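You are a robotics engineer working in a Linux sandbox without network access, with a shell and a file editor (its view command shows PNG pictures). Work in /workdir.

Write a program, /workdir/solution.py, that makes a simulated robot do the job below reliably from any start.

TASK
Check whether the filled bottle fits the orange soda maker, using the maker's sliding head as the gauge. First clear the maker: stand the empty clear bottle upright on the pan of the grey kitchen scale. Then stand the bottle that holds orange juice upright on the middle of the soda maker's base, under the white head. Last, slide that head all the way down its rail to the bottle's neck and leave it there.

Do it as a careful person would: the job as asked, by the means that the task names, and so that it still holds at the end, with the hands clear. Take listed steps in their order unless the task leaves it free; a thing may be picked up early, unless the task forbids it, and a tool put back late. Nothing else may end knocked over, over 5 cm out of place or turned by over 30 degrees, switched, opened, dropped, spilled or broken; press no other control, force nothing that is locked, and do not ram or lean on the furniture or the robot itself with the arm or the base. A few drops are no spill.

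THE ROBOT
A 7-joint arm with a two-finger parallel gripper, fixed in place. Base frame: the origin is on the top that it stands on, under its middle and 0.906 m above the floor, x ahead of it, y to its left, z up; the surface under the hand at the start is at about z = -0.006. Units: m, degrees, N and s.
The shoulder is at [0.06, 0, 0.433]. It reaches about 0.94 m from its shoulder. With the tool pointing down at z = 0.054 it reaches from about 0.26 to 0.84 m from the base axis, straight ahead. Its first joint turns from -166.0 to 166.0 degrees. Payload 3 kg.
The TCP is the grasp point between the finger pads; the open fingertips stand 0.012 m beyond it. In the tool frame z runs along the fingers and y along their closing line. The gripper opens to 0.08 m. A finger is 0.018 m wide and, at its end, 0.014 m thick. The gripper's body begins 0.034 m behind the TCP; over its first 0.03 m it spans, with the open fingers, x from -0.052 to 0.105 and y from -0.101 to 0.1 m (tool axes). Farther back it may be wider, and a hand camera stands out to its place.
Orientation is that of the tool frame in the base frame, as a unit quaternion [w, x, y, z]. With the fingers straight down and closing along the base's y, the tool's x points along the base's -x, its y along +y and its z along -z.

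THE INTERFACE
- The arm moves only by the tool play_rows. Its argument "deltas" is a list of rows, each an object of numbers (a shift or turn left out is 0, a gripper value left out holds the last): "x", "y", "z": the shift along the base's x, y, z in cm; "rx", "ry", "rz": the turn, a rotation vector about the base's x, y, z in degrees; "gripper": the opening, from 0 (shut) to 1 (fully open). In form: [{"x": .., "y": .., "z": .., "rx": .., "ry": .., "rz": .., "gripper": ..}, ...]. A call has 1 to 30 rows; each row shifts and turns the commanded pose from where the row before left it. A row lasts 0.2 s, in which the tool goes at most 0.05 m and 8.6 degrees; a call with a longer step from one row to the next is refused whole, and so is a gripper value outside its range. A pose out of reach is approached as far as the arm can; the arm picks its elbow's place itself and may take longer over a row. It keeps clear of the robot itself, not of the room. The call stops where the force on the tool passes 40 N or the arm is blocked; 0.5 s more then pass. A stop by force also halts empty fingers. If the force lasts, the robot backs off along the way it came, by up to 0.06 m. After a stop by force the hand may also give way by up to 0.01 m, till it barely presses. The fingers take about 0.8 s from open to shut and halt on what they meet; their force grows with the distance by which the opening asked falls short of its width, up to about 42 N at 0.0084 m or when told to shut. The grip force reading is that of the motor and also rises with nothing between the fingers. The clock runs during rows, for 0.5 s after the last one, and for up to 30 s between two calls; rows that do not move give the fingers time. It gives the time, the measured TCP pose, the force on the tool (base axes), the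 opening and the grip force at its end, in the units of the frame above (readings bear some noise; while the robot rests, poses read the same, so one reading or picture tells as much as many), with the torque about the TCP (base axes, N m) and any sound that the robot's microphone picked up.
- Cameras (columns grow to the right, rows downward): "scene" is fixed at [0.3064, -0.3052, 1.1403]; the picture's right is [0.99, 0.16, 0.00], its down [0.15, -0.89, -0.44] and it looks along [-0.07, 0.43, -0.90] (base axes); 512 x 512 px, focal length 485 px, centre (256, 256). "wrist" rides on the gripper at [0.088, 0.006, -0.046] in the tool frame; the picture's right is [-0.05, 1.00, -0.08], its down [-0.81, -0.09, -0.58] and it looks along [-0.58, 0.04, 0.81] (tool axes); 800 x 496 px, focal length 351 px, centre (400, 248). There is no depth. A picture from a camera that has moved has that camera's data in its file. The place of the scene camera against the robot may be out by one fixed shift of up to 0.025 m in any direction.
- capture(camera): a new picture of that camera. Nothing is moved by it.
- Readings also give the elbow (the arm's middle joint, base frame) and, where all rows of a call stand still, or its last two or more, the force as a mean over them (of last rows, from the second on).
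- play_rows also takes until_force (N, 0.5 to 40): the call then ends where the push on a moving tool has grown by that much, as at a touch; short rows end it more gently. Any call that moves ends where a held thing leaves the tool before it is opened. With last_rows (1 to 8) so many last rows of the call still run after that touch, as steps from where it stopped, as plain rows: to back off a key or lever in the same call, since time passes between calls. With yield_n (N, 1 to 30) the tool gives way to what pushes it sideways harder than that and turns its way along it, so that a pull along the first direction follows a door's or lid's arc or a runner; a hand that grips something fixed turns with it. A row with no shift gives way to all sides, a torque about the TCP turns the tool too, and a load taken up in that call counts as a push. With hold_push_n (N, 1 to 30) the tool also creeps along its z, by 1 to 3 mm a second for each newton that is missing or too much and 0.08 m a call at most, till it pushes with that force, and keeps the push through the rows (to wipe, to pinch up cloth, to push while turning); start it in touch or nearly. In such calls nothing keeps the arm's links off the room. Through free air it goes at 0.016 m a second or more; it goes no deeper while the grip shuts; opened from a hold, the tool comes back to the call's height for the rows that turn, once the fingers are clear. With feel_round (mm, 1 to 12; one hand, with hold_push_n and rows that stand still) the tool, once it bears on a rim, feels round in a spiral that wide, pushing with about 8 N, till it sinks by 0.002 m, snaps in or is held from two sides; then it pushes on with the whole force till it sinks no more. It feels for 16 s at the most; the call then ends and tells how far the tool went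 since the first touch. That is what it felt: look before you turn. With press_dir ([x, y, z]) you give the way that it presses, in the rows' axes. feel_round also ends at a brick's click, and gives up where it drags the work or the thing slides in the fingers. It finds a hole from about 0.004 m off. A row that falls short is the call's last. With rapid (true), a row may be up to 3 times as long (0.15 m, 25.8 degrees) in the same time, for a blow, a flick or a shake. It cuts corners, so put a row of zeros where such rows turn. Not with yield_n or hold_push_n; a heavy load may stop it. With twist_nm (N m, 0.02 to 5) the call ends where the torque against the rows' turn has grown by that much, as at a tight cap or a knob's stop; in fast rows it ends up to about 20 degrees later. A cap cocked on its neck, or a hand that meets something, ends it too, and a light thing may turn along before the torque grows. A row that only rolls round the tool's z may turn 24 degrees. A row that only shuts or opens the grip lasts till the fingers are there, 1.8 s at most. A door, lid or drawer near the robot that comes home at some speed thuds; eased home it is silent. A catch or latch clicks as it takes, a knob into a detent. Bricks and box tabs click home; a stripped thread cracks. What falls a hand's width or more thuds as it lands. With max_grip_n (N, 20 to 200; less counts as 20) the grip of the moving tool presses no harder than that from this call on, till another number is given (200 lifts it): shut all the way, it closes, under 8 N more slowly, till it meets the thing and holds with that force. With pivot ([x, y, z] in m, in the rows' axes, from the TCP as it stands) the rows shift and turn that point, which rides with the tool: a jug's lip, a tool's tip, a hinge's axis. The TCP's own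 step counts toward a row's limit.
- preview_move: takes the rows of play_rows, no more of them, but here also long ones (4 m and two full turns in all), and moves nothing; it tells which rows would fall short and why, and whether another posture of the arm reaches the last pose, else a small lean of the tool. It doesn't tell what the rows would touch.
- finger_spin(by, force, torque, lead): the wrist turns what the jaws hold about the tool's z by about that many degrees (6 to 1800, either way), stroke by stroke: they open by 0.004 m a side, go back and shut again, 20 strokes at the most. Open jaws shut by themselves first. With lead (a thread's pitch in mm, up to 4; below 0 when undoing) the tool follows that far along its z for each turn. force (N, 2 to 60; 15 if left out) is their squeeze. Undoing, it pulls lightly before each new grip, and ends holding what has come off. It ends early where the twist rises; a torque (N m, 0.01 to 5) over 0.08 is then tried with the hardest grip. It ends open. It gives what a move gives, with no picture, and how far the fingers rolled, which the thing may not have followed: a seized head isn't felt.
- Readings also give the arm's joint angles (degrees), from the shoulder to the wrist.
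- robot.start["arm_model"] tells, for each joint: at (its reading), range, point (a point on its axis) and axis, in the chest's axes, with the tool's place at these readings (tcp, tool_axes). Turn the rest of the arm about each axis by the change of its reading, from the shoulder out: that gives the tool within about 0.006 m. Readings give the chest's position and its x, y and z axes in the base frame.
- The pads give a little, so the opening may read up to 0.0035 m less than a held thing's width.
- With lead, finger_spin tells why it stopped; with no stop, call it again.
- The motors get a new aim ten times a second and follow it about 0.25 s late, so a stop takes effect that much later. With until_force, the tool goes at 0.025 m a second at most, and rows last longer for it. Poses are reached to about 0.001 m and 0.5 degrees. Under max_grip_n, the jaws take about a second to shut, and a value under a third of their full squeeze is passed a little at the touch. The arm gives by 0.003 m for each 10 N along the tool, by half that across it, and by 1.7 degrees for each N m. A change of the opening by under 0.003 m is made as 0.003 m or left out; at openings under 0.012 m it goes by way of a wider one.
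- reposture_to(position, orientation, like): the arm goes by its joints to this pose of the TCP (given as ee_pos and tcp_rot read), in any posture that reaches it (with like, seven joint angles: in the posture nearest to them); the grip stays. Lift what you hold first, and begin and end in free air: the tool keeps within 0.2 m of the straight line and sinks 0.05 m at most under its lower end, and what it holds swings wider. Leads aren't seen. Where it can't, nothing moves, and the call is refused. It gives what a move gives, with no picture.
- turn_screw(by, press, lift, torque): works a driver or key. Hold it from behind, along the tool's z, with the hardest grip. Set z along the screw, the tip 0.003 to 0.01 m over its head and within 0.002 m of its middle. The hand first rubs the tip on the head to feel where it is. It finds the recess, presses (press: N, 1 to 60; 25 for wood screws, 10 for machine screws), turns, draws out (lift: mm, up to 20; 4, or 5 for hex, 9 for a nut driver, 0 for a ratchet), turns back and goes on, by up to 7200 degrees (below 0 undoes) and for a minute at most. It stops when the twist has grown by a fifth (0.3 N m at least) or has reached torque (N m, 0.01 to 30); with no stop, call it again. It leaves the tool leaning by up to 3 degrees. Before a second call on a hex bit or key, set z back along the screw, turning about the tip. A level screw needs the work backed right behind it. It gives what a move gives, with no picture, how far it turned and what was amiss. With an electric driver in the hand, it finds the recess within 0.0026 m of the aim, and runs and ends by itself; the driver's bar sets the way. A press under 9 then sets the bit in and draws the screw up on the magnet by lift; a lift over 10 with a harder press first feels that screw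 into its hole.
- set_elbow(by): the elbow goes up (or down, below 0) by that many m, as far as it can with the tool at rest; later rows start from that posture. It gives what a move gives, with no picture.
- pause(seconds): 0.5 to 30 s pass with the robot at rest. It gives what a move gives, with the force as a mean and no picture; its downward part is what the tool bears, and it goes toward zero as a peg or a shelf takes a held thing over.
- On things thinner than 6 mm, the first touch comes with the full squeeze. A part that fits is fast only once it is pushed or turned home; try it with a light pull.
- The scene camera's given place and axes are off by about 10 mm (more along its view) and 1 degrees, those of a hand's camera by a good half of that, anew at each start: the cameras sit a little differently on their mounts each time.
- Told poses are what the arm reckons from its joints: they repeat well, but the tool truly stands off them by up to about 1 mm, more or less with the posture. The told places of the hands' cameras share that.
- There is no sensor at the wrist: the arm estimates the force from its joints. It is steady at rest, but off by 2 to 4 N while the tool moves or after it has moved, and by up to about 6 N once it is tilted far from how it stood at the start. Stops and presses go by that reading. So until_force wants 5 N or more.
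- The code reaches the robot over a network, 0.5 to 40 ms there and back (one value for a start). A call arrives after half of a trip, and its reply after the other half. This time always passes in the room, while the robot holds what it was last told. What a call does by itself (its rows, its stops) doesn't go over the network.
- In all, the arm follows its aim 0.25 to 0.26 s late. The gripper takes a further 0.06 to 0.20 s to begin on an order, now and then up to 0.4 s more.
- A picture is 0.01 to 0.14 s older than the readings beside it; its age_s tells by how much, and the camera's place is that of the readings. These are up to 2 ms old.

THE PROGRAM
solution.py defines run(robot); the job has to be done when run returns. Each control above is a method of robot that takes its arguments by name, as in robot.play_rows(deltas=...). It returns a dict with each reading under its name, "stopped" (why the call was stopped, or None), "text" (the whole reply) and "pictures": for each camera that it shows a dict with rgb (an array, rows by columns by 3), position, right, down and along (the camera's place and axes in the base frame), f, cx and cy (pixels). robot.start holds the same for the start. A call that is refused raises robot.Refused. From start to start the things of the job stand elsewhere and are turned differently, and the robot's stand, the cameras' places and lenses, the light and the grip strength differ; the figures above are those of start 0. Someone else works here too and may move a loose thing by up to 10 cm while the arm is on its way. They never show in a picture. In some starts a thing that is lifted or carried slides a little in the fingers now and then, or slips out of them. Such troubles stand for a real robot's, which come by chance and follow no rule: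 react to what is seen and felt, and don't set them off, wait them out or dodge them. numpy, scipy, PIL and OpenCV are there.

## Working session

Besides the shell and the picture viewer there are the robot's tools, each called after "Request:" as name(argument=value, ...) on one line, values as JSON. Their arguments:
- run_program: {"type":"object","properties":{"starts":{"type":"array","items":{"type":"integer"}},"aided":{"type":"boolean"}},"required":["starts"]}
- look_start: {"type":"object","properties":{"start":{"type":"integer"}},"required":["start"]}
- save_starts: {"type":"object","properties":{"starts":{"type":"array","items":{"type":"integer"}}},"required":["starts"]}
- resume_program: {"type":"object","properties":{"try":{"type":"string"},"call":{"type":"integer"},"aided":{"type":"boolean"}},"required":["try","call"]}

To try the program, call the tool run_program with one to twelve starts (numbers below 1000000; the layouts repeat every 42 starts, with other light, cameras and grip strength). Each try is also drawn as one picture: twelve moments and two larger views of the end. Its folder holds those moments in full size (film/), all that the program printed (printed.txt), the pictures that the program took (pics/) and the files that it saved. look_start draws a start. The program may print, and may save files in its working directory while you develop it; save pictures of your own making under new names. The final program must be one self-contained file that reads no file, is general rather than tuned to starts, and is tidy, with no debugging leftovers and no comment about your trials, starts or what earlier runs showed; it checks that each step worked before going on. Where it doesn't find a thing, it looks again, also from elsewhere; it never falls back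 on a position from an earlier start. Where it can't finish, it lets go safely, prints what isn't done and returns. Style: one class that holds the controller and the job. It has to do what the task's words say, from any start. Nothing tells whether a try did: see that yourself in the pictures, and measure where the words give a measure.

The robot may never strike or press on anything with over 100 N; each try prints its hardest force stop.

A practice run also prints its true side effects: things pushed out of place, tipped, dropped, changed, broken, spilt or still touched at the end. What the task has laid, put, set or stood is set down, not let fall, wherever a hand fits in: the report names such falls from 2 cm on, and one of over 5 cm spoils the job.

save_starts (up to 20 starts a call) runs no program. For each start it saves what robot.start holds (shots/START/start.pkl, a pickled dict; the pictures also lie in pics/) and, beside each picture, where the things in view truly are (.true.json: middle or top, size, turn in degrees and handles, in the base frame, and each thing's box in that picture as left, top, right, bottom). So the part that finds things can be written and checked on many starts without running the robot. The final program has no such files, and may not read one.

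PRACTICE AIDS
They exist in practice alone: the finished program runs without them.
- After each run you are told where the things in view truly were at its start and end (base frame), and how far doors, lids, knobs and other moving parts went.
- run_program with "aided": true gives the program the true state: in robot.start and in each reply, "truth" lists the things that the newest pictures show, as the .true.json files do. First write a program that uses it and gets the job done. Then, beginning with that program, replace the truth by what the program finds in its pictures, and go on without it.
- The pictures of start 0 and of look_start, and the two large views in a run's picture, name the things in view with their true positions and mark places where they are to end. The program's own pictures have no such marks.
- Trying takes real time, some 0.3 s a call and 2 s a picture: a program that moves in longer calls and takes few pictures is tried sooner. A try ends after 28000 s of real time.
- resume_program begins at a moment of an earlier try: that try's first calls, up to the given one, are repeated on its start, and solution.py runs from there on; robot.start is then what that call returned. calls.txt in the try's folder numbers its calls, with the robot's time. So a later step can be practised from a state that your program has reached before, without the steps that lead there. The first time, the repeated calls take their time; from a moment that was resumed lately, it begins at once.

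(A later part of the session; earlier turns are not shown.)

```bash
cd /workdir && ls && wc -l src/*.py && cat runs/020_start65/trace.txt | cut -c1-220 | head -120
```

```text
build.sh
dev
pics
runs
shots
solution.py
src
start0
   17 src/aided.py
   41 src/devrun.py
   24 src/exp1.py
   86 src/exp2.py
   26 src/exp3.py
   25 src/fakemove.py
  151 src/head.py
   22 src/heldpics.py
  301 src/job.py
  230 src/motion.py
    4 src/run.py
   35 src/spy.py
  212 src/vision.py
 1174 total
      TRUTH bottle [0.514 0.349 0.112] tilt 0
      TRUTH bottle [0.385 0.319 0.096] tilt 0
   repost 0 1.8 [0.3855, 0.2179, 0.54] F [-1.7, 0.7, 2.5] g 0.0801 0.0 [33, -24, 2, 126, -2, 88, -7] 
   repost 0 3.7 [0.2202, 0.3444, 0.5197] F [-1.2, -0.4, 0.6] g 0.0801 0.0 [66, -20, 2, 124, -5, 95, -14] 
   pause 0 4.8 [0.2205, 0.3442, 0.5198] F [-1.2, -0.4, 0.7] g 0.0801 0.0 [66, -20, 2, 124, -5, 95, -14] 
   capture 0 wrist survey/look_round
   repost 0 7.1 [0.4173, 0.1297, 0.5201] F [-2.1, -1.5, 1.5] g 0.0801 0.1 [18, -19, -1, 124, 5, 95, 14] 
   pause 0 8.2 [0.4172, 0.1299, 0.5203] F [-2.7, -2.3, 1.3] g 0.0801 0.1 [18, -19, -1, 124, 5, 95, 14] 
   capture 1 wrist survey/look_round
   repost 0 10.4 [0.4042, -0.1614, 0.5202] F [-2.3, -0.3, 1.9] g 0.0801 0.1 [-22, -19, 0, 124, -5, 95, -14] 
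   pause 0 11.6 [0.4044, -0.161, 0.5202] F [-2.3, -0.3, 1.8] g 0.0801 0.1 [-22, -19, 0, 124, -5, 95, -14] 
   capture 2 wrist survey/look_round
   repost 0 13.8 [0.1897, -0.3576, 0.52] F [0.6, 0.9, 1.8] g 0.0801 0.0 [-70, -19, -2, 124, 4, 95, 15] 
   pause 0 15.0 [0.1898, -0.3576, 0.52] F [-0.4, 0.4, 2.0] g 0.0801 0.0 [-70, -19, -2, 124, 4, 95, 15] 
   capture 3 wrist survey/look_round
   repost 0 16.9 [0.3983, -0.1231, 0.5201] F [-2.7, 1.0, -1.4] g 0.0801 0.0 [-39, -11, -1, 122, 33, 114, 38] 
   pause 0 18.1 [0.3983, -0.1231, 0.5201] F [-2.6, 1.0, -1.4] g 0.0801 0.1 [-39, -11, -1, 122, 33, 113, 38] 
   capture 4 wrist survey/look_round
   repost 0 19.6 [0.351, -0.0573, 0.5628] F [-4.6, 0.6, 1.0] g 0.0801 0.0 [-21, -16, -2, 118, 15, 126, 15] 
   repost 0 21.2 [0.3714, 0.0133, 0.5228] F [-5.5, -0.2, 2.8] g 0.0801 0.0 [8, -13, 1, 120, -9, 120, -12] 
   repost 0 22.7 [0.3987, 0.1234, 0.52] F [-4.9, -1.4, 1.8] g 0.0801 0.1 [38, -11, 2, 122, -33, 113, -38] 
   pause 0 23.9 [0.3986, 0.1231, 0.52] F [-4.8, -1.5, 1.7] g 0.0801 0.0 [38, -11, 2, 122, -33, 113, -38] 
   capture 5 wrist survey/look_round
   SEARCH maker 4 0.55 [0.5123 0.3486 0.011  0.1848] [0.57 0.72] err [-1.7 -0.4  2. ]
   repost 0 28.5 [0.443, 0.1729, 0.4712] F [-1.9, 0.6, 1.6] g 0.0801 0.0 [24, -25, 0, 138, 2, 65, -52] 
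   pause 0 29.6 [0.443, 0.1729, 0.4712] F [-1.9, 0.6, 1.8] g 0.0801 0.1 [24, -25, 0, 138, 2, 65, -52] 
   capture 6 wrist survey/look_at_maker
   repost 0 32.2 [0.3624, 0.2798, 0.3707] F [-0.5, 1.2, 1.1] g 0.0801 0.1 [42, -23, 1, 155, -4, 38, 21] 
   pause 0 33.4 [0.3625, 0.2798, 0.3708] F [-0.5, 1.2, 1.2] g 0.0801 0.0 [42, -23, 1, 155, -4, 38, 21] 
   capture 7 wrist survey/look_at_maker
   repost 0 35.6 [0.3673, 0.3623, 0.4308] F [-3.1, 0.6, 1.9] g 0.0801 0.0 [44, -11, 2, 131, 12, 62, 75] 
   pause 0 36.7 [0.3673, 0.3621, 0.4309] F [-3.2, 0.6, 2.0] g 0.0801 0.0 [44, -11, 2, 131, 12, 62, 75] 
   capture 8 wrist survey/look_at_maker
   SEARCH maker 7 0.02 [0.5133 0.3489 0.0091 0.1746] [0.54 0.74] err [-0.7 -0.1  0.1]
   SEARCH scale 7 0.45 [ 0.2899 -0.1918  0.0111 -0.1219] [0.77 0.98] err [-0.1  0.2  0.1]
   SEARCH empty 7 0.03 [0.5139 0.3494 0.0091 0.1746] [0.76 0.  ] err [-0.1  0.4  0.1]
   SEARCH juice 7 0.5 [ 0.3847  0.3192 -0.0069  0.1746] [0.71 0.93] err [-0.3  0.2  0.1]
   STANCES rel [0.001 0.    0.   ] psi 2.0 swing 0.0 strain [0.  6.2 0. ]
   STANCES rel [-0.132 -0.007 -0.016] psi 0.0 swing 0.0 strain [0.2 1.3 0. ]
   STANCES rel [-0.132 -0.132 -0.016] psi -42.0 swing 0.0 strain [0. 0. 0.]
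   repost 0 45.9 [0.2864, 0.3012, 0.3327] F [-1.3, 0.8, 1.9] g 0.0801 0.0 [49, -17, 2, 152, 8, 53, 34] 
   pause 0 47.1 [0.2867, 0.3013, 0.3328] F [-1.2, 0.8, 2.3] g 0.0801 0.1 [49, -17, 2, 152, 8, 53, 34] 
   capture 9 wrist clear_maker/pick/look_at
   SEARCH juice 1 0.012 [ 0.385   0.3189 -0.0069  0.1746] [0.69 0.87] err [-0.  -0.1  0.1]
   SEARCH maker 1 0.012 [0.5289 0.3517 0.0091 0.1813] [0.55 0.38] err [14.9  2.7  0.1]
   STANCES rel [-0.015  0.     0.   ] psi 1.0 swing 0.0 strain [0.  1.6 0. ]
   STANCES rel [-0.148 -0.006 -0.016] psi 0.0 swing 0.0 strain [0.2 0.4 0. ]
   STANCES rel [-0.124 -0.14  -0.016] psi -41.0 swing 0.0 strain [0. 0. 0.]
   repost 0 48.3 [0.2867, 0.3013, 0.3328] F [-1.2, 0.7, 2.3] g 0.0801 0.0 [49, -17, 2, 152, 8, 53, 34] 
   pause 0 49.5 [0.2867, 0.3013, 0.3328] F [-1.2, 0.7, 2.3] g 0.0801 0.0 [49, -17, 2, 152, 8, 53, 34] 
   capture 10 wrist clear_maker/pick/look_at
   SEARCH juice 1 0.012 [ 0.3852  0.3189 -0.0069  0.1746] [0.69 0.85] err [ 0.2 -0.1  0.1]
   SEARCH maker 1 0.012 [0.542  0.3539 0.0091 0.1688] [0.57 0.3 ] err [28.   4.9  0.1]
   STANCES rel [-0.029  0.     0.   ] psi -2.0 swing -15.0 strain [0.1 1.5 0. ]
   STANCES rel [-0.161 -0.008 -0.016] psi -3.0 swing 0.0 strain [0.  0.1 0. ]
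   STANCES rel [-0.124 -0.14  -0.016] psi -37.0 swing 0.0 strain [0. 0. 0.]
   repost 0 50.8 [0.2846, 0.3079, 0.3328] F [-1.1, -2.0, 0.9] g 0.0801 0.0 [49, -17, 3, 151, 10, 53, 39] 
   pause 0 51.9 [0.2846, 0.3079, 0.3329] F [-1.1, -1.9, 1.0] g 0.0801 0.0 [49, -17, 3, 151, 10, 53, 38] 
   capture 11 wrist clear_maker/pick/look_at
   SEARCH juice 1 0.012 [ 0.3853  0.319  -0.0069  0.1746] [0.63 0.78] err [ 0.3 -0.   0.1]
   SEARCH maker 1 0.012 [0.548  0.3552 0.0091 0.1862] [0.56 0.28] err [34.   6.2  0.1]
   repost 0 54.3 [0.2988, 0.2409, 0.2544] F [-0.8, 0.0, -0.6] g 0.0801 0.1 [55, -4, 8, 156, -49, 59, 13] 
   repost 0 56.5 [0.3012, 0.3098, 0.2183] F [-1.2, 0.6, -1.4] g 0.0801 0.0 [70, 9, 4, 160, -108, 67, -12] 
   pause 0 57.6 [0.3013, 0.3097, 0.2185] F [-1.2, 0.5, -1.4] g 0.0801 0.1 [69, 9, 4, 160, -108, 67, -11] 
   capture 12 wrist clear_maker/pick/peek
   SEARCH juice 1 0.012 [ 0.3843  0.3185 -0.0069  0.1746] [0.74 0.92] err [-0.7 -0.5  0.1]
   SEARCH juice 2 0.009 [ 0.3846  0.3186 -0.0069  0.1746] [0.69 0.84] err [-0.4 -0.4  0.1]
   repost 0 60.9 [0.3011, 0.3097, 0.2186] F [-0.8, 0.0, -1.6] g 0.0801 0.1 [70, 9, 4, 160, -108, 67, -101] 
   repost 0 63.7 [0.3009, 0.3093, 0.2186] F [-0.7, 3.0, -2.8] g 0.0801 0.1 [70, 9, 4, 160, -109, 67, -191] 
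   play_r 18 67.8 [0.3838, 0.3177, 0.1879] F [-1.0, 0.7, -3.5] g 0.0801 0.1 [66, 19, -5, 151, -122, 63, -188] 
   play_r 3 69.3 [0.3836, 0.3181, 0.188] F [-1.2, 0.9, -3.3] g 0.0437 43.9 [66, 19, -5, 151, -122, 63, -188] 
   pause 0 70.5 [0.3836, 0.3181, 0.188] F [-1.2, 0.9, -3.4] g 0.0437 44.0 [66, 19, -5, 151, -122, 63, -188] 
   capture 13 wrist clear_maker/pick/shoulders/shoulders
   play_r 3 71.8 [0.3842, 0.3181, 0.1998] F [0.7, 1.7, -7.1] g 0.0437 44.1 [65, 17, -5, 152, -122, 62, -190] 
      TRUTH bottle [0.385 0.319 0.108] tilt 0
   play_r 2 72.7 [0.3841, 0.3192, 0.2071] F [-1.2, 1.0, -8.3] g 0.0437 43.6 [65, 15, -5, 152, -122, 62, -191] 
      TRUTH bottle [0.385 0.32  0.115] tilt 0
   pause 0 73.8 [0.3843, 0.3193, 0.2074] F [-1.1, 1.3, -8.1] g 0.0437 44.5 [65, 15, -5, 152, -122, 62, -191] 
   capture 14 wrist clear_maker/carry/wants_new_grip/shoulders/shoulders
   SLIDE juice [ 0. -1.] true abs [0.4] clutter [0.0203]
   repost 0 74.9 [0.3843, 0.3193, 0.2073] F [-0.8, 1.9, -8.4] g 0.0437 44.2 [61, 15, -1, 152, -122, 63, -191] 
   repost 0 75.8 [0.4043, 0.277, 0.2079] F [0.0, 0.7, -7.3] g 0.0437 44.0 [59, 15, -2, 152, -114, 64, -192] 
      TRUTH bottle [0.405 0.277 0.116] tilt 0
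   repost 0 76.7 [0.4245, 0.2361, 0.2083] F [-1.2, 0.3, -6.5] g 0.0437 43.7 [52, 16, 1, 152, -107, 66, -193] 
      TRUTH bottle [0.426 0.236 0.116] tilt 0
   repost 0 77.6 [0.444, 0.1949, 0.2082] F [0.1, 1.0, -8.6] g 0.0437 44.0 [49, 16, -1, 150, -100, 67, -194] 
      TRUTH bottle [0.445 0.195 0.116] tilt 0
   play_r 17 79.2 [0.4435, 0.1951, 0.2022] F [-2.0, 0.3, -5.0] g 0.0437 44.2 [49, 18, -1, 150, -100, 67, -193] stopped in row 5: the force on the tool changed by as much as was asked; the commanded pose now lies on the r
      TRUTH bottle [0.444 0.195 0.11 ] tilt 0
   play_r 14 80.3 [0.4437, 0.1952, 0.2022] F [-2.1, 0.5, -6.2] g 0.0437 44.1 [49, 18, -1, 150, -100, 67, -193] stopped in row 3: the force on the tool changed by as much as was asked; the commanded pose now lies on the r
   play_r 3 81.6 [0.4431, 0.1951, 0.2027] F [-1.5, -0.7, 0.1] g 0.0479 1.3 [49, 17, -1, 150, -100, 67, -194] 
      TRUTH bottle [0.439 0.198 0.107] tilt 5
   play_r 3 83.8 [0.4421, 0.1951, 0.2037] F [-2.8, 0.8, 0.7] g 0.0798 0.1 [49, 17, -1, 150, -100, 67, -194] 
   play_r 18 87.9 [0.3678, 0.2326, 0.2329] F [-0.6, 0.8, -1.7] g 0.0798 0.1 [56, 10, 7, 154, -85, 72, -197] 
      TRUTH bottle [0.427 0.197 0.101] tilt 13
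   repost 0 90.8 [0.3674, 0.2325, 0.2317] F [0.5, -1.0, -2.2] g 0.0798 0.1 [55, 11, 7, 154, -85, 72, -106] 
   repost 0 93.6 [0.367, 0.2326, 0.2319] F [-1.5, 0.4, -2.3] g 0.0798 0.1 [54, 10, 8, 154, -86, 72, -17] 
   pause 0 94.8 [0.367, 0.2326, 0.2319] F [-1.5, 0.3, -2.2] g 0.0798 0.1 [54, 10, 8, 154, -86, 72, -17] 
   capture 15 wrist clear_maker/peek
   SEARCH juice 1 0.012 [ 0.4363  0.1823 -0.0069  0.    ] [0.24 0.87] err [  9.3 -14.7   4.1]
   repost 0 98.0 [0.346, 0.2175, 0.3532] F [-1.7, 0.7, 1.1] g 0.0798 0.0 [33, -23, 1, 154, 9, 57, 42] 
   pause 0 99.2 [0.346, 0.2177, 0.3531] F [-1.7, 0.7, 1.0] g 0.0798 0.1 [33, -23, 1, 154, 9, 57, 42] 
   capture 16 wrist clear_maker/seek/look_at
   SEARCH juice 1 0.012 [ 0.4497  0.1961 -0.0069  0.    ] [0.31 0.65] err [22.7 -0.9  4.1]
   repost 0 101.7 [0.379, 0.119, 0.3731] F [-1.9, -0.7, 1.2] g 0.0798 0.0 [22, -28, 0, 154, -5, 63, -25] 
   pause 0 102.9 [0.3789, 0.1191, 0.373] F [-1.9, -0.5, 1.5] g 0.0798 0.1 [22, -28, 0, 154, -5, 63, -25] 
   capture 17 wrist clear_maker/seek/look_at
   SEARCH juice 1 0.012 [ 0.4411  0.2097 -0.0069  0.    ] [0.23 0.84] err [14.1 12.7  4.1]
   SEARCH juice 2 0.13 [ 0.4491  0.1963 -0.0069  0.    ] [0.23 0.71] err [22.1 -0.7  4.1]
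   repost 0 107.0 [0.4108, 0.2893, 0.3927] F [-1.1, 0.3, 2.5] g 0.0798 0.1 [36, -15, 1, 142, 13, 51, 99] 
   pause 0 108.1 [0.4108, 0.2893, 0.3929] F [-1.1, 0.3, 2.4] g 0.0798 0.1 [36, -15, 1, 142, 13, 51, 99] 
   capture 18 wrist clear_maker/seek/look_at
   SEARCH juice 1 0.012 [ 0.4337  0.1802 -0.0069  0.    ] [0.16 0.96] err [  6.7 -16.8   4.1]
   SEARCH juice 3 0.13 [ 0.4483  0.1958 -0.0069  0.    ] [0.26 0.73] err [21.3 -1.2  4.1]
   repost 0 113.2 [0.4338, 0.0961, 0.3728] F [-1.4, 0.8, 0.8] g 0.0798 0.0 [20, -22, -2, 150, -12, 56, -59] 
   pause 0 114.3 [0.4338, 0.0961, 0.3729] F [-1.3, 0.7, 0.7] g 0.0798 0.0 [20, -22, -2, 150, -12, 56, -59] 
   capture 19 wrist clear_maker/seek/look_at
   SEARCH juice 1 0.012 [ 0.4309  0.2086 -0.0069  0.    ] [0.17 0.85] err [ 3.9 11.6  4.1]
   SEARCH juice 3 0.13 [ 0.432   0.2133 -0.0069  0.    ] [0.15 0.8 ] err [ 5.  16.3  4.1]
   repost 0 117.3 [0.3473, 0.1681, 0.473] F [-0.3, 0.3, 2.9] g 0.0798 0.0 [28, -34, 1, 143, 3, 80, 12] 
```

```bash
cd /workdir && cat src/head.py src/job.py
```

```text
"""Clear the soda maker, stand the juice bottle in it and slide its head down."""

from itertools import combinations
from types import SimpleNamespace

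import cv2
import numpy as np
from scipy.ndimage import map_coordinates
from scipy.optimize import least_squares
from scipy.sparse.csgraph import dijkstra
from scipy.spatial.transform import Rotation
from scipy.stats import qmc

UP = np.array([0.0, 0.0, 1.0])
DEGREE = np.pi / 180

# Sizes in m. The maker's frame has its origin where a bottle stands and x toward the column;
# the scale's has its origin on the middle of the pan and x away from the display.
BOTTLES = ("empty", "juice")
BOTTLE_HEIGHT, BOTTLE_RADIUS, NECK_RADIUS = 0.206, 0.04, 0.0215
BOTTLE_PROFILE = ((0.13, 0.185), (BOTTLE_RADIUS, NECK_RADIUS))
BASE_THICKNESS, BASE_HALF_WIDTH = 0.016, 0.065
COLUMN_X, COLUMN_RADIUS = 0.125, 0.044
HEAD_BOTTOM, HEAD_TOP, HEAD_TRAVEL = 0.283, 0.319, 0.075
SCALE_THICKNESS, SCALE_HALF_WIDTH, SCALE_FRONT, SCALE_BACK = 0.018, 0.085, -0.128, 0.092

# Spots of each thing, in its own frame, and the colour cue that they show.
PATCHES = {
    "maker": [("paint", [(COLUMN_X, 0, z) for z in np.linspace(0.05, 0.33, 8)]),
              ("paint", [(x, y, 0) for x in (-0.05, 0, 0.05) for y in (-0.05, 0.05)]),
              ("white", [(x, 0, 0.3) for x in (-0.01, 0.02, 0.05)])],
    "head": [("white", [(x, y, HEAD_TOP) for x in (-0.02, 0.02, 0.06) for y in (-0.02, 0.02)]),
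             ("white", [(-0.035, y, HEAD_BOTTOM + 0.012) for y in (-0.02, 0.02)])],
    "scale": [("grey", [(x, y, 0) for x in (-0.11, -0.05, 0.01, 0.07) for y in (-0.065, 0, 0.065)]),
              ("wood", [(x, y, -SCALE_THICKNESS) for x in (-0.08, 0.04) for y in (-0.11, 0.11)]
               + [(x, 0, -SCALE_THICKNESS) for x in (-0.15, 0.115)])],
    "juice": [("juice", [(x, y, z) for x in (-0.018, 0.018) for y in (-0.018, 0.018) for z in (0.02, 0.075)])],
    "empty": []}
# The least likeness of edges and of colours at which a thing counts as seen: in a wide search, and where it is expected.
SEEN_ANEW = {"maker": (0.38, 0.4), "scale": (0.42, 0.5), "juice": (0.45, 0.25), "empty": (0.43, 0)}
SEEN_AGAIN = {"maker": (0.33, 0.1), "scale": (0.4, 0.4), "juice": (0.42, 0), "empty": (0.31, 0), "head": (0.2, 0.3)}
# The clear bottle shows only faintly on the grey pan, but nothing there resembles it.
SEEN_ON_PAN = (0.22, 0)

# A bottle is taken by its neck with the fingers this far below level, so that the hand fits under the head.
GRIP_HEIGHT, GRIP_PITCH = 0.195, 20 * DEGREE
SLIDES = np.linspace(-0.03, 0.03, 121)
APPROACH = 0.09
LIFT, PORCH_LIFT = 0.011, 0.02
CLUTTER_HEIGHT = 0.15
SAFE_GAP = 0.035
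MAP_CELL, MAP_CORNER, MAP_SHAPE = 0.004, np.array([-0.6, -0.9]), (190, 310)

# Spheres that cover the hand with the last link, and a held bottle: x, y, z in the tool frame, and radius.
HAND_SPHERES = np.array(
    [(0, y, z, r) for y in (-0.08, -0.04, 0, 0.04, 0.08) for z, r in ((-0.054, 0.022), (-0.08, 0.028))]
    + [(0, y, -0.008, 0.014) for y in (-0.05, 0.05)]
    + [(0.093, 0, -0.054, 0.022), (0.06, 0, -0.08, 0.014), (-0.034, 0, -0.08, 0.024),
       (0.04, -0.04, -0.125, 0.03), (0, 0, -0.145, 0.047), (0, 0, -0.2, 0.05), (0, 0, -0.25, 0.055)])
LOAD_SPHERES = np.array([(depth * np.cos(GRIP_PITCH), 0, depth * np.sin(GRIP_PITCH), radius) for depth, radius in
                         ((0.005, 0.025), (0.045, 0.035), (0.085, 0.043), (0.13, 0.043), (0.175, 0.045))])

# Kinds of posture: the hand hanging down, and the hand reaching in from the side with the wrist above it.
HANGING = np.radians([0, 0, 0, 120, 0, 60, -45])
REACHING = np.radians([0, 22, 0, 138, -95, 65, -195])
# Turns of the joints that raise the hand.
RAISING = np.array([0, -0.8, 0, -0.3, 0, -0.5, 0])
# How much a turn of each joint moves the hand, for comparing ways.
LEVERAGE = np.array([1, 1, 0.8, 0.8, 0.5, 0.5, 0.3])


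class SodaJob:
    """Controller and job: find the things, plan round them, move and check each step.

    A place is x, y, z and yaw. A stance is the TCP's x, y and z, the azimuth and downward pitch of the fingers,
    and the angle of the third joint, which swings the elbow.
    """

    def __init__(self, robot):
        self.robot = robot
        self.now = robot.start
        self.arm = {key: np.array(value, float) for key, value in robot.start["arm_model"].items()}
        self.chest = np.array(robot.start["chest position"])
        self.shoulder = self.chest + self.arm["point"][1]
        self.random = np.random.default_rng(0)
        self.mount = np.zeros(6)
        self.tints = None
        self.places = {}
        self.clutter_map = None
        self.held = None
        self.as_gripped = None
        self.trail = []
        self.head_down = False

    # ------------------------------------------------------------------ geometry

    @property
    def position(self):
        return np.array(self.now["ee_pos"])

    @property
    def rotation(self):
        w, x, y, z = self.now["tcp_rot"]
        return Rotation.from_quat([x, y, z, w]).as_matrix()

    @property
    def joints(self):
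        return np.radians(self.now["joint angles"])

    @property
    def worktop(self):
        return self.places["maker"][2] - BASE_THICKNESS

    @staticmethod
    def wrapped(angle):
        return (angle + np.pi) % (2 * np.pi) - np.pi

    @staticmethod
    def heading(angle):
        return np.stack([np.cos(angle), np.sin(angle), np.zeros_like(angle)], -1)

    @staticmethod
    def turned(points, yaw):
        """Points turned about the vertical."""
        x, y, z = np.moveaxis(np.asarray(points, float), -1, 0)
        cos, sin = np.cos(yaw), np.sin(yaw)
        return np.stack(np.broadcast_arrays(cos * x - sin * y, sin * x + cos * y, z), -1)

    def on(self, place, points):
        """Points of a thing's own frame in the base frame."""
        return place[..., :3] + self.turned(points, place[..., 3])

    def seen_from(self, name, points):
        """Points of the base frame in a thing's own frame."""
        return self.turned(points[..., :3] - self.places[name][:3], -self.places[name][3])

    def bearing(self, points):
        return np.arctan2(points[..., 1] - self.shoulder[1], points[..., 0] - self.shoulder[0])

    def tool(self, azimuth, pitch):
        """Tool orientation: fingers along an azimuth, pitched down, closing level, camera underneath."""
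        ahead, cos, sin = self.heading(azimuth), np.cos(pitch)[..., None], np.sin(pitch)[..., None]
        z, x = ahead * cos - UP * sin, -ahead * sin - UP * cos
        return np.stack([x, np.cross(z, x), z], -1)

    def level(self, points):
        """Height of what a bottle would stand on at some points."""
        x, y, _ = self.seen_from("maker", points).T
        rise = BASE_THICKNESS * (np.maximum(abs(x), abs(y)) < BASE_HALF_WIDTH)
        x, y, _ = self.seen_from("scale", points).T
        return self.worktop + rise + SCALE_THICKNESS * ((SCALE_FRONT < x) & (x < SCALE_BACK) & (abs(y) < SCALE_HALF_WIDTH))

    # ------------------------------------------------------------------ finding things

    def find(self, name, views, guess, spread):
        """Note where a thing is if the views show it near a guess; tell whether they do."""
        place = self.search(name, views, guess, spread)
        others = [self.places[other] for other in BOTTLES if other in self.places and other != name]
        if name in BOTTLES and any(np.linalg.norm((place - other)[:2]) < BOTTLE_RADIUS for other in others):
            return False
        least = (SEEN_ANEW if spread[0] > 0.02 else SEEN_AGAIN)[name]
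        if name == "empty" and abs(self.seen_from("scale", place)).max() < 0.05:
            least = SEEN_ON_PAN
        if (self.likeness(name, place[None], views)[:, 0] < least).any():
            return False
        self.places[name] = place
        return True

    def hover(self, point, azimuth, pitch, back=0, freedom=0.4):
        """Hang the hand some way back from a point, raised and turned as far as the arm needs it to have room."""
        shifts = [(rise, turn) for rise in (0, 0.03, 0.08, 0.15) for turn in np.arange(-freedom, freedom + 0.1, 0.2)]
        choices = [[(*point + rise * UP - back * self.heading(azimuth + turn), azimuth + turn, pitch * DEGREE)] for rise, turn in shifts]
        self.travel(self.easiest(choices, np.abs(shifts) @ (15, 1.3))[0])

    def look_from(self, *stance, **leeway):
        self.hover(*stance, **leeway)
        return self.look()

    def look_at(self, place, azimuth, height):
        return self.look_from(place[:3] + height * UP, azimuth, 100, back=0.1, freedom=3)

    def peek(self, stance):
        """A view down on a bottle from a drawn-back grip stance, with the hand rolled so that its camera is on top."""
        self.travel(stance, np.pi)
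        return self.look()

    def look_round(self, bearings, radius, swivel, pitch):
        """Views from high above the worktop, the camera turned differently in each."""
        return [self.look_from(self.shoulder * (1, 1, 0) + radius * self.heading(bearing) + 0.52 * UP,
                               bearing + swivel * (-1) ** index, pitch) for index, bearing in enumerate(np.radians(bearings))]

    def look_at_maker(self):
        maker = self.places["maker"]
        return [self.look_from(self.on(maker, point), maker[3] + azimuth * DEGREE, pitch) for point, azimuth, pitch in
                (((-0.1, -0.16, 0.46), 65, 88), ((-0.16, -0.04, 0.36), 15, 80), ((-0.14, 0.04, 0.42), -45, 100))]

    def seek(self, name, views):
        """Find a thing again: in the views if it is where it was, or else round there by looking from several sides."""
        place, turn = self.places[name], 0 if name in BOTTLES else 1
        near, wide = (0.012, 0.012, 0, 0.05 * turn), (0.13, 0.13, 0, 0.6 * turn)
        if self.find(name, views, place, near):
            return
        views = []
        for side, height in ((-0.7, 0.36), (0.4, 0.38), (-1.7, 0.4), (2, 0.38), (-0.2, 0.48)):
            views = [*views[-2:], self.look_at(place, self.bearing(place) + side, height)]
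            if self.find(name, views[-1:], place, near) or (views[1:] and self.find(name, views, place, wide)):
                return
        raise RuntimeError(f"the {name} {'bottle is not seen standing' if name in BOTTLES else 'is not seen'}")

    def unmoved(self, name, views):
        """Tell whether a thing is still at its noted place; if not, note the new one."""
        place = self.places[name]
        self.seek(name, views)
        if np.linalg.norm((self.places[name] - place)[:3]) > 0.009:
            return False
        self.places[name] = place
        return True

    def survey(self):
        """Calibrate the hand's camera, find the maker, the scale and both bottles, and map the worktop."""
        for bearings, radius in (((65, 20, -25, -70), 0.38), ((-100, -55, -5, 40, 85), 0.45), ((80, 40, 0, -40, -85), 0.33)):
            views = self.look_round(bearings, radius, 0.3, 110)
            # Only views with the hand leaning far over tell how high the camera sits on it.
            leaning = self.look_round((-20, 20), 0.36, -1, 145)
            self.calibrate(views + leaning)
            if not self.find("maker", views, np.array([0.35, 0, BASE_THICKNESS - 0.005, 0]), (0.55, 0.85, 0, np.pi)):
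                continue
            views += self.look_at_maker()
            self.calibrate(views + leaning)
            if not self.find("maker", views, self.places["maker"], (0.02, 0.02, 0.016, 0.1)):
                continue
            maker = self.places["maker"]
            # The scale's display faces the worktop's front, as the maker does.
            in_reach = np.array([0.3, 0, self.worktop + SCALE_THICKNESS, maker[3]])
            if (self.find("scale", views, in_reach, (0.45, 0.6, 0, np.pi / 2))
                    and (self.find("empty", views, maker, (0.03, 0.03, 0, 0)) or self.find("empty", views, maker, (0.12, 0.12, 0, 0)))
                    and self.find("juice", views, maker, (0.5, 0.5, 0, 0))):
                self.map_clutter(views)
                return
        raise RuntimeError("the maker, the scale and the two bottles were not all found")

    def map_clutter(self, views):
        """Note, for each spot round the maker, how much of a bottle's footprint there is not bare worktop."""
        cells = np.moveaxis(np.indices(MAP_SHAPE), 0, -1) * MAP_CELL + MAP_CORNER
        points = self.on(self.places["maker"], np.dstack([cells, np.full(MAP_SHAPE, -BASE_THICKNESS)]))
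        tints, inside = map(np.array, zip(*(self.sample(view.tint, self.project(view, points)) for view in views)))
        strength, hue = (np.ma.median(np.ma.array(part, mask=~inside), 0).filled(0) for part in (tints.real, tints.imag))
        covered = (np.hypot((strength - 1.02) / 0.25, (hue + 0.015) / 0.12) - 0.6).clip(0, 1)
        covered[np.linalg.norm(points - self.places["juice"][:3], axis=2) < BOTTLE_RADIUS + 0.01] = 0
        footprint = cv2.getStructuringElement(cv2.MORPH_ELLIPSE, (25, 25))
        self.clutter_map = cv2.GaussianBlur(cv2.filter2D(covered, -1, footprint / footprint.sum()), (0, 0), 1)

    def clutter(self, points):
        cells = (self.seen_from("maker", points)[:, :2] - MAP_CORNER) / MAP_CELL
        return map_coordinates(self.clutter_map, cells.T, order=1, cval=1)

    # ------------------------------------------------------------------ handling bottles

    def in_maker(self, foot):
        x, y, _ = self.seen_from("maker", foot)
        return x > -0.09 and abs(y) < 0.09

    def porch(self, foot):
        """Where the lifted bottle's foot has open air above it: over its spot, or over bare worktop before the maker."""
        if not self.in_maker(foot):
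            return foot[:3] + PORCH_LIFT * UP
        shifts = np.array([(x, y, 0) for x in (-0.008, 0) for y in (-0.03, -0.015, 0)])
        spots = self.on(self.places["maker"], shifts + (-0.114, 0, PORCH_LIFT))
        return spots[np.argmin(self.clutter(spots) + 3 * np.linalg.norm(shifts, axis=1))]

    def grip_stances(self, foot, bottles):
        """Stances for taking or leaving a bottle on a spot: drawn back, at the neck and on the porch."""
        neck, porch = foot[:3] + GRIP_HEIGHT * UP, self.porch(foot) + GRIP_HEIGHT * UP
        turns = np.radians(np.arange(-142, -9, 4))
        choices = [[(*point, azimuth, GRIP_PITCH) for point in (neck - APPROACH * self.tool(azimuth, GRIP_PITCH)[:, 2], neck, porch)]
                   for azimuth in self.bearing(foot) + turns]
        return self.easiest(choices, (turns + 1.15) ** 2, bottles)

    def pick(self, name, stances):
        """Take a bottle by its neck and lift it; tell whether it is held. Gives up if anything is seen to have moved."""
        place = self.places[name]
        views = [self.look_at(place, stances[0, 3], 0.34)]
        if not all(self.unmoved(thing, views) for thing in (name, "juice" if name == "empty" else "maker")):
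            return False
        views.append(self.peek(stances[0]))
        if not self.unmoved(name, views[1:]):
            return False
        self.find(name, views, place, (0.009, 0.009, 0, 0))
        back, neck = stances[:2] + np.r_[(self.places[name] - place)[:3], 0, 0, 0]
        self.travel(back)
        self.open_jaws()
        if self.glide(neck):
            self.jaws(0)
            self.held, self.as_gripped = name, self.shoulders()
            if self.check_grip() and self.glide(neck[:3] + LIFT * UP):
                return True
        self.let_go()
        return False

    def wants_new_grip(self):
        """Tell whether the bottle has slid down in the fingers and there is bare worktop under it to stand it on."""
        slides = [np.correlate(now, before, "same").argmax() for now, before in zip(self.shoulders(), self.as_gripped)]
        return SLIDES[slides].mean() > 0.006 and self.clutter(self.position[None])[0] < 0.25

    def carry(self, origin, target):
        """Take the held bottle from the grip stances of one spot to just above another; tell whether it got there."""
        start, end = origin[2].copy(), target[2].copy()
        if np.linalg.norm((target - origin)[1, :3]) < 0.04:
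            return self.slide(target[1, :3] + LIFT * UP)
        if not self.slide(start) or self.wants_new_grip():
            return False
        track = np.linspace(start, end, 30)[:, :3]
        clutter = self.clutter(track)
        other = self.places["juice" if self.held == "empty" else "empty"]
        if clutter.max() < clutter[[0, -1]].min() + 0.2 and np.linalg.norm(track[:, :2] - other[:2], axis=1).min() > 0.095:
            start[2] = end[2] = max(start[2], end[2])
            arrived = self.sweep(start, end)
        else:
            start[2] = end[2] = self.worktop + CLUTTER_HEIGHT + GRIP_HEIGHT
            arrived = self.sweep(origin[2], start) and self.travel(end) and self.sweep(end, target[2])
        if arrived and self.in_maker(target[1]):
            return not self.wants_new_grip() and self.slide(target[1, :3] + LIFT * UP)
        return arrived

    def slide(self, position):
        """Move the held bottle in a straight line; tell whether it is still held."""
        if self.check_grip() and not self.glide(position) and self.check_grip() and not self.glide(position) and self.check_grip():
            raise RuntimeError("the carried bottle or the hand met something")
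        return self.check_grip()

    def set_down(self):
        """Lower the held bottle until it bears on something."""
        lowest = np.r_[self.position[:2], self.worktop + GRIP_HEIGHT - 0.012]
        while self.check_grip():
            height = self.position[2]
            self.glide(lowest, step=0.002, touch=7)
            if min(height - self.position[2], self.position[2] - GRIP_HEIGHT - self.level(self.position)) < 0.003:
                break

    def let_go(self):
        """Open the fingers and draw them back."""
        if self.held:
            self.places[self.held] = np.r_[self.position[:2], self.level(self.position), 0]
            if self.check_grip():
                self.jaws(0.6)
        self.held = None
        self.open_jaws()
        self.glide(self.position - APPROACH * self.rotation[:, 2])

    def transfer(self, name, origin, spot):
        """Move a bottle from where the given grip stances take it to a spot; give views of it where it was left."""
        target = self.grip_stances(spot, set(BOTTLES) - {name})
        if not self.pick(name, origin):
            return []
        self.trail = [self.joints]
        try:
            self.carry(origin, target)
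        except RuntimeError:
            for joints in self.trail[::-1]:
                if self.check_grip():
                    self.reposture(joints)
            raise
        finally:
            self.set_down()
            self.let_go()
        views = [self.peek(self.stances(self.joints[None])[0])]
        self.seek(name, views)
        return views

    # ------------------------------------------------------------------ the job

    def clear_maker(self):
        """Stand the empty bottle on the scale, first setting the juice aside if it is in the hand's way."""
        stances = self.grip_stances(self.places["empty"], ())
        sweep = self.postures(np.concatenate(np.linspace(stances[:-1], stances[1:], 5)))[0]

        def room(place):
            return self.gaps(sweep, self.bottle_blocks(place), True).min()

        juice = self.places["juice"]
        if room(juice) < 0.012:
            spots = self.on(self.places["maker"], [(x, y, -BASE_THICKNESS) for x in np.arange(-0.3, -0.06, 0.008)
                                                   for y in np.arange(-0.3, -0.1, 0.008)])
            spots = spots[np.argsort(self.clutter(spots) + 0.3 * np.linalg.norm(spots - juice[:3], axis=1))]
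            spot = next((spot for spot in spots[self.clutter(spots) < 0.3] if room(np.r_[spot, 0]) > 0.022), None)
            if spot is None:
                raise RuntimeError("the juice bottle is in the way and there is no room beside it")
            self.transfer("juice", self.grip_stances(juice, ["empty"]), spot)
            return
        if self.transfer("empty", stances, self.places["scale"]):
            self.inspect_scale()

    def inspect_scale(self):
        views = [self.look_at(self.places["scale"], self.bearing(self.places["scale"]) + 2, 0.36)]
        for name in ("scale", "empty"):
            self.seek(name, views)

    def load_maker(self):
        """Stand the juice bottle under the head and measure where it stands on the base."""
        if self.transfer("juice", self.grip_stances(self.places["juice"], ["empty"]), self.places["maker"]):
            views = self.look_at_maker()
            for name in ("maker", "juice"):
                self.seek(name, views)

    def lower_head(self):
        """Push the head down to its stop with the shut fingers, and see whether it stays there."""
        maker = self.places["maker"]
        touch = self.on(maker, (0, 0, HEAD_TOP + 0.012))
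        above, stop = touch + 0.04 * UP, touch - HEAD_TRAVEL * UP
        self.travel(self.easiest([[(*above, maker[3], np.pi / 2)]])[0])
        self.jaws(0)
        self.glide(stop + 0.008 * UP, touch=32)
        self.glide(stop - 0.014 * UP, step=0.001, touch=10)
        self.glide(above, touch=40)
        self.open_jaws()
        views = [self.look_from(self.on(maker, (-0.12, -0.04, 0.38)), maker[3] + 25 * DEGREE, 80)]
        self.head_down = self.find("head", views, maker - (0, 0, 0.04, 0), (0, 0, 0.05, 0)) and maker[2] - self.places["head"][2] > HEAD_TRAVEL - 0.01

    def undone(self):
        """The steps still to do, in their order."""
        def off(name, support):
            known = name in self.places and support in self.places
            return abs(self.seen_from(support, self.places[name])).max() if known else np.inf

        steps = [(off("empty", "scale") < 0.03, self.clear_maker, "stand the empty bottle on the scale"),
                 (off("juice", "maker") < 0.007, self.load_maker, "stand the juice bottle on the maker's base"),
                 (self.head_down, self.lower_head, "slide the maker's head down")]
        return [(step, words) for done, step, words in steps if not done]

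    def withdraw(self):
        self.hover(np.array([0.42, 0, 0.54]), 0, 90)

    def attempt(self, step):
        """Take a step; tell whether it ran to its end."""
        try:
            step()
        except (RuntimeError, self.robot.Refused) as trouble:
            print(f"Trouble: {trouble}.")
            return False
        return True

    def work(self):
        if self.attempt(self.survey):
            troubles = 0
            for _ in range(16):
                if troubles > 3 or not self.undone():
                    break
                troubles += not self.attempt(self.undone()[0][0])
                if not self.undone():
                    self.attempt(self.inspect_scale)
        self.attempt(self.withdraw)
        print("\n".join(f"Not done: {words}." for _, words in self.undone()) or "Done: the juice bottle fits the soda maker.")
```

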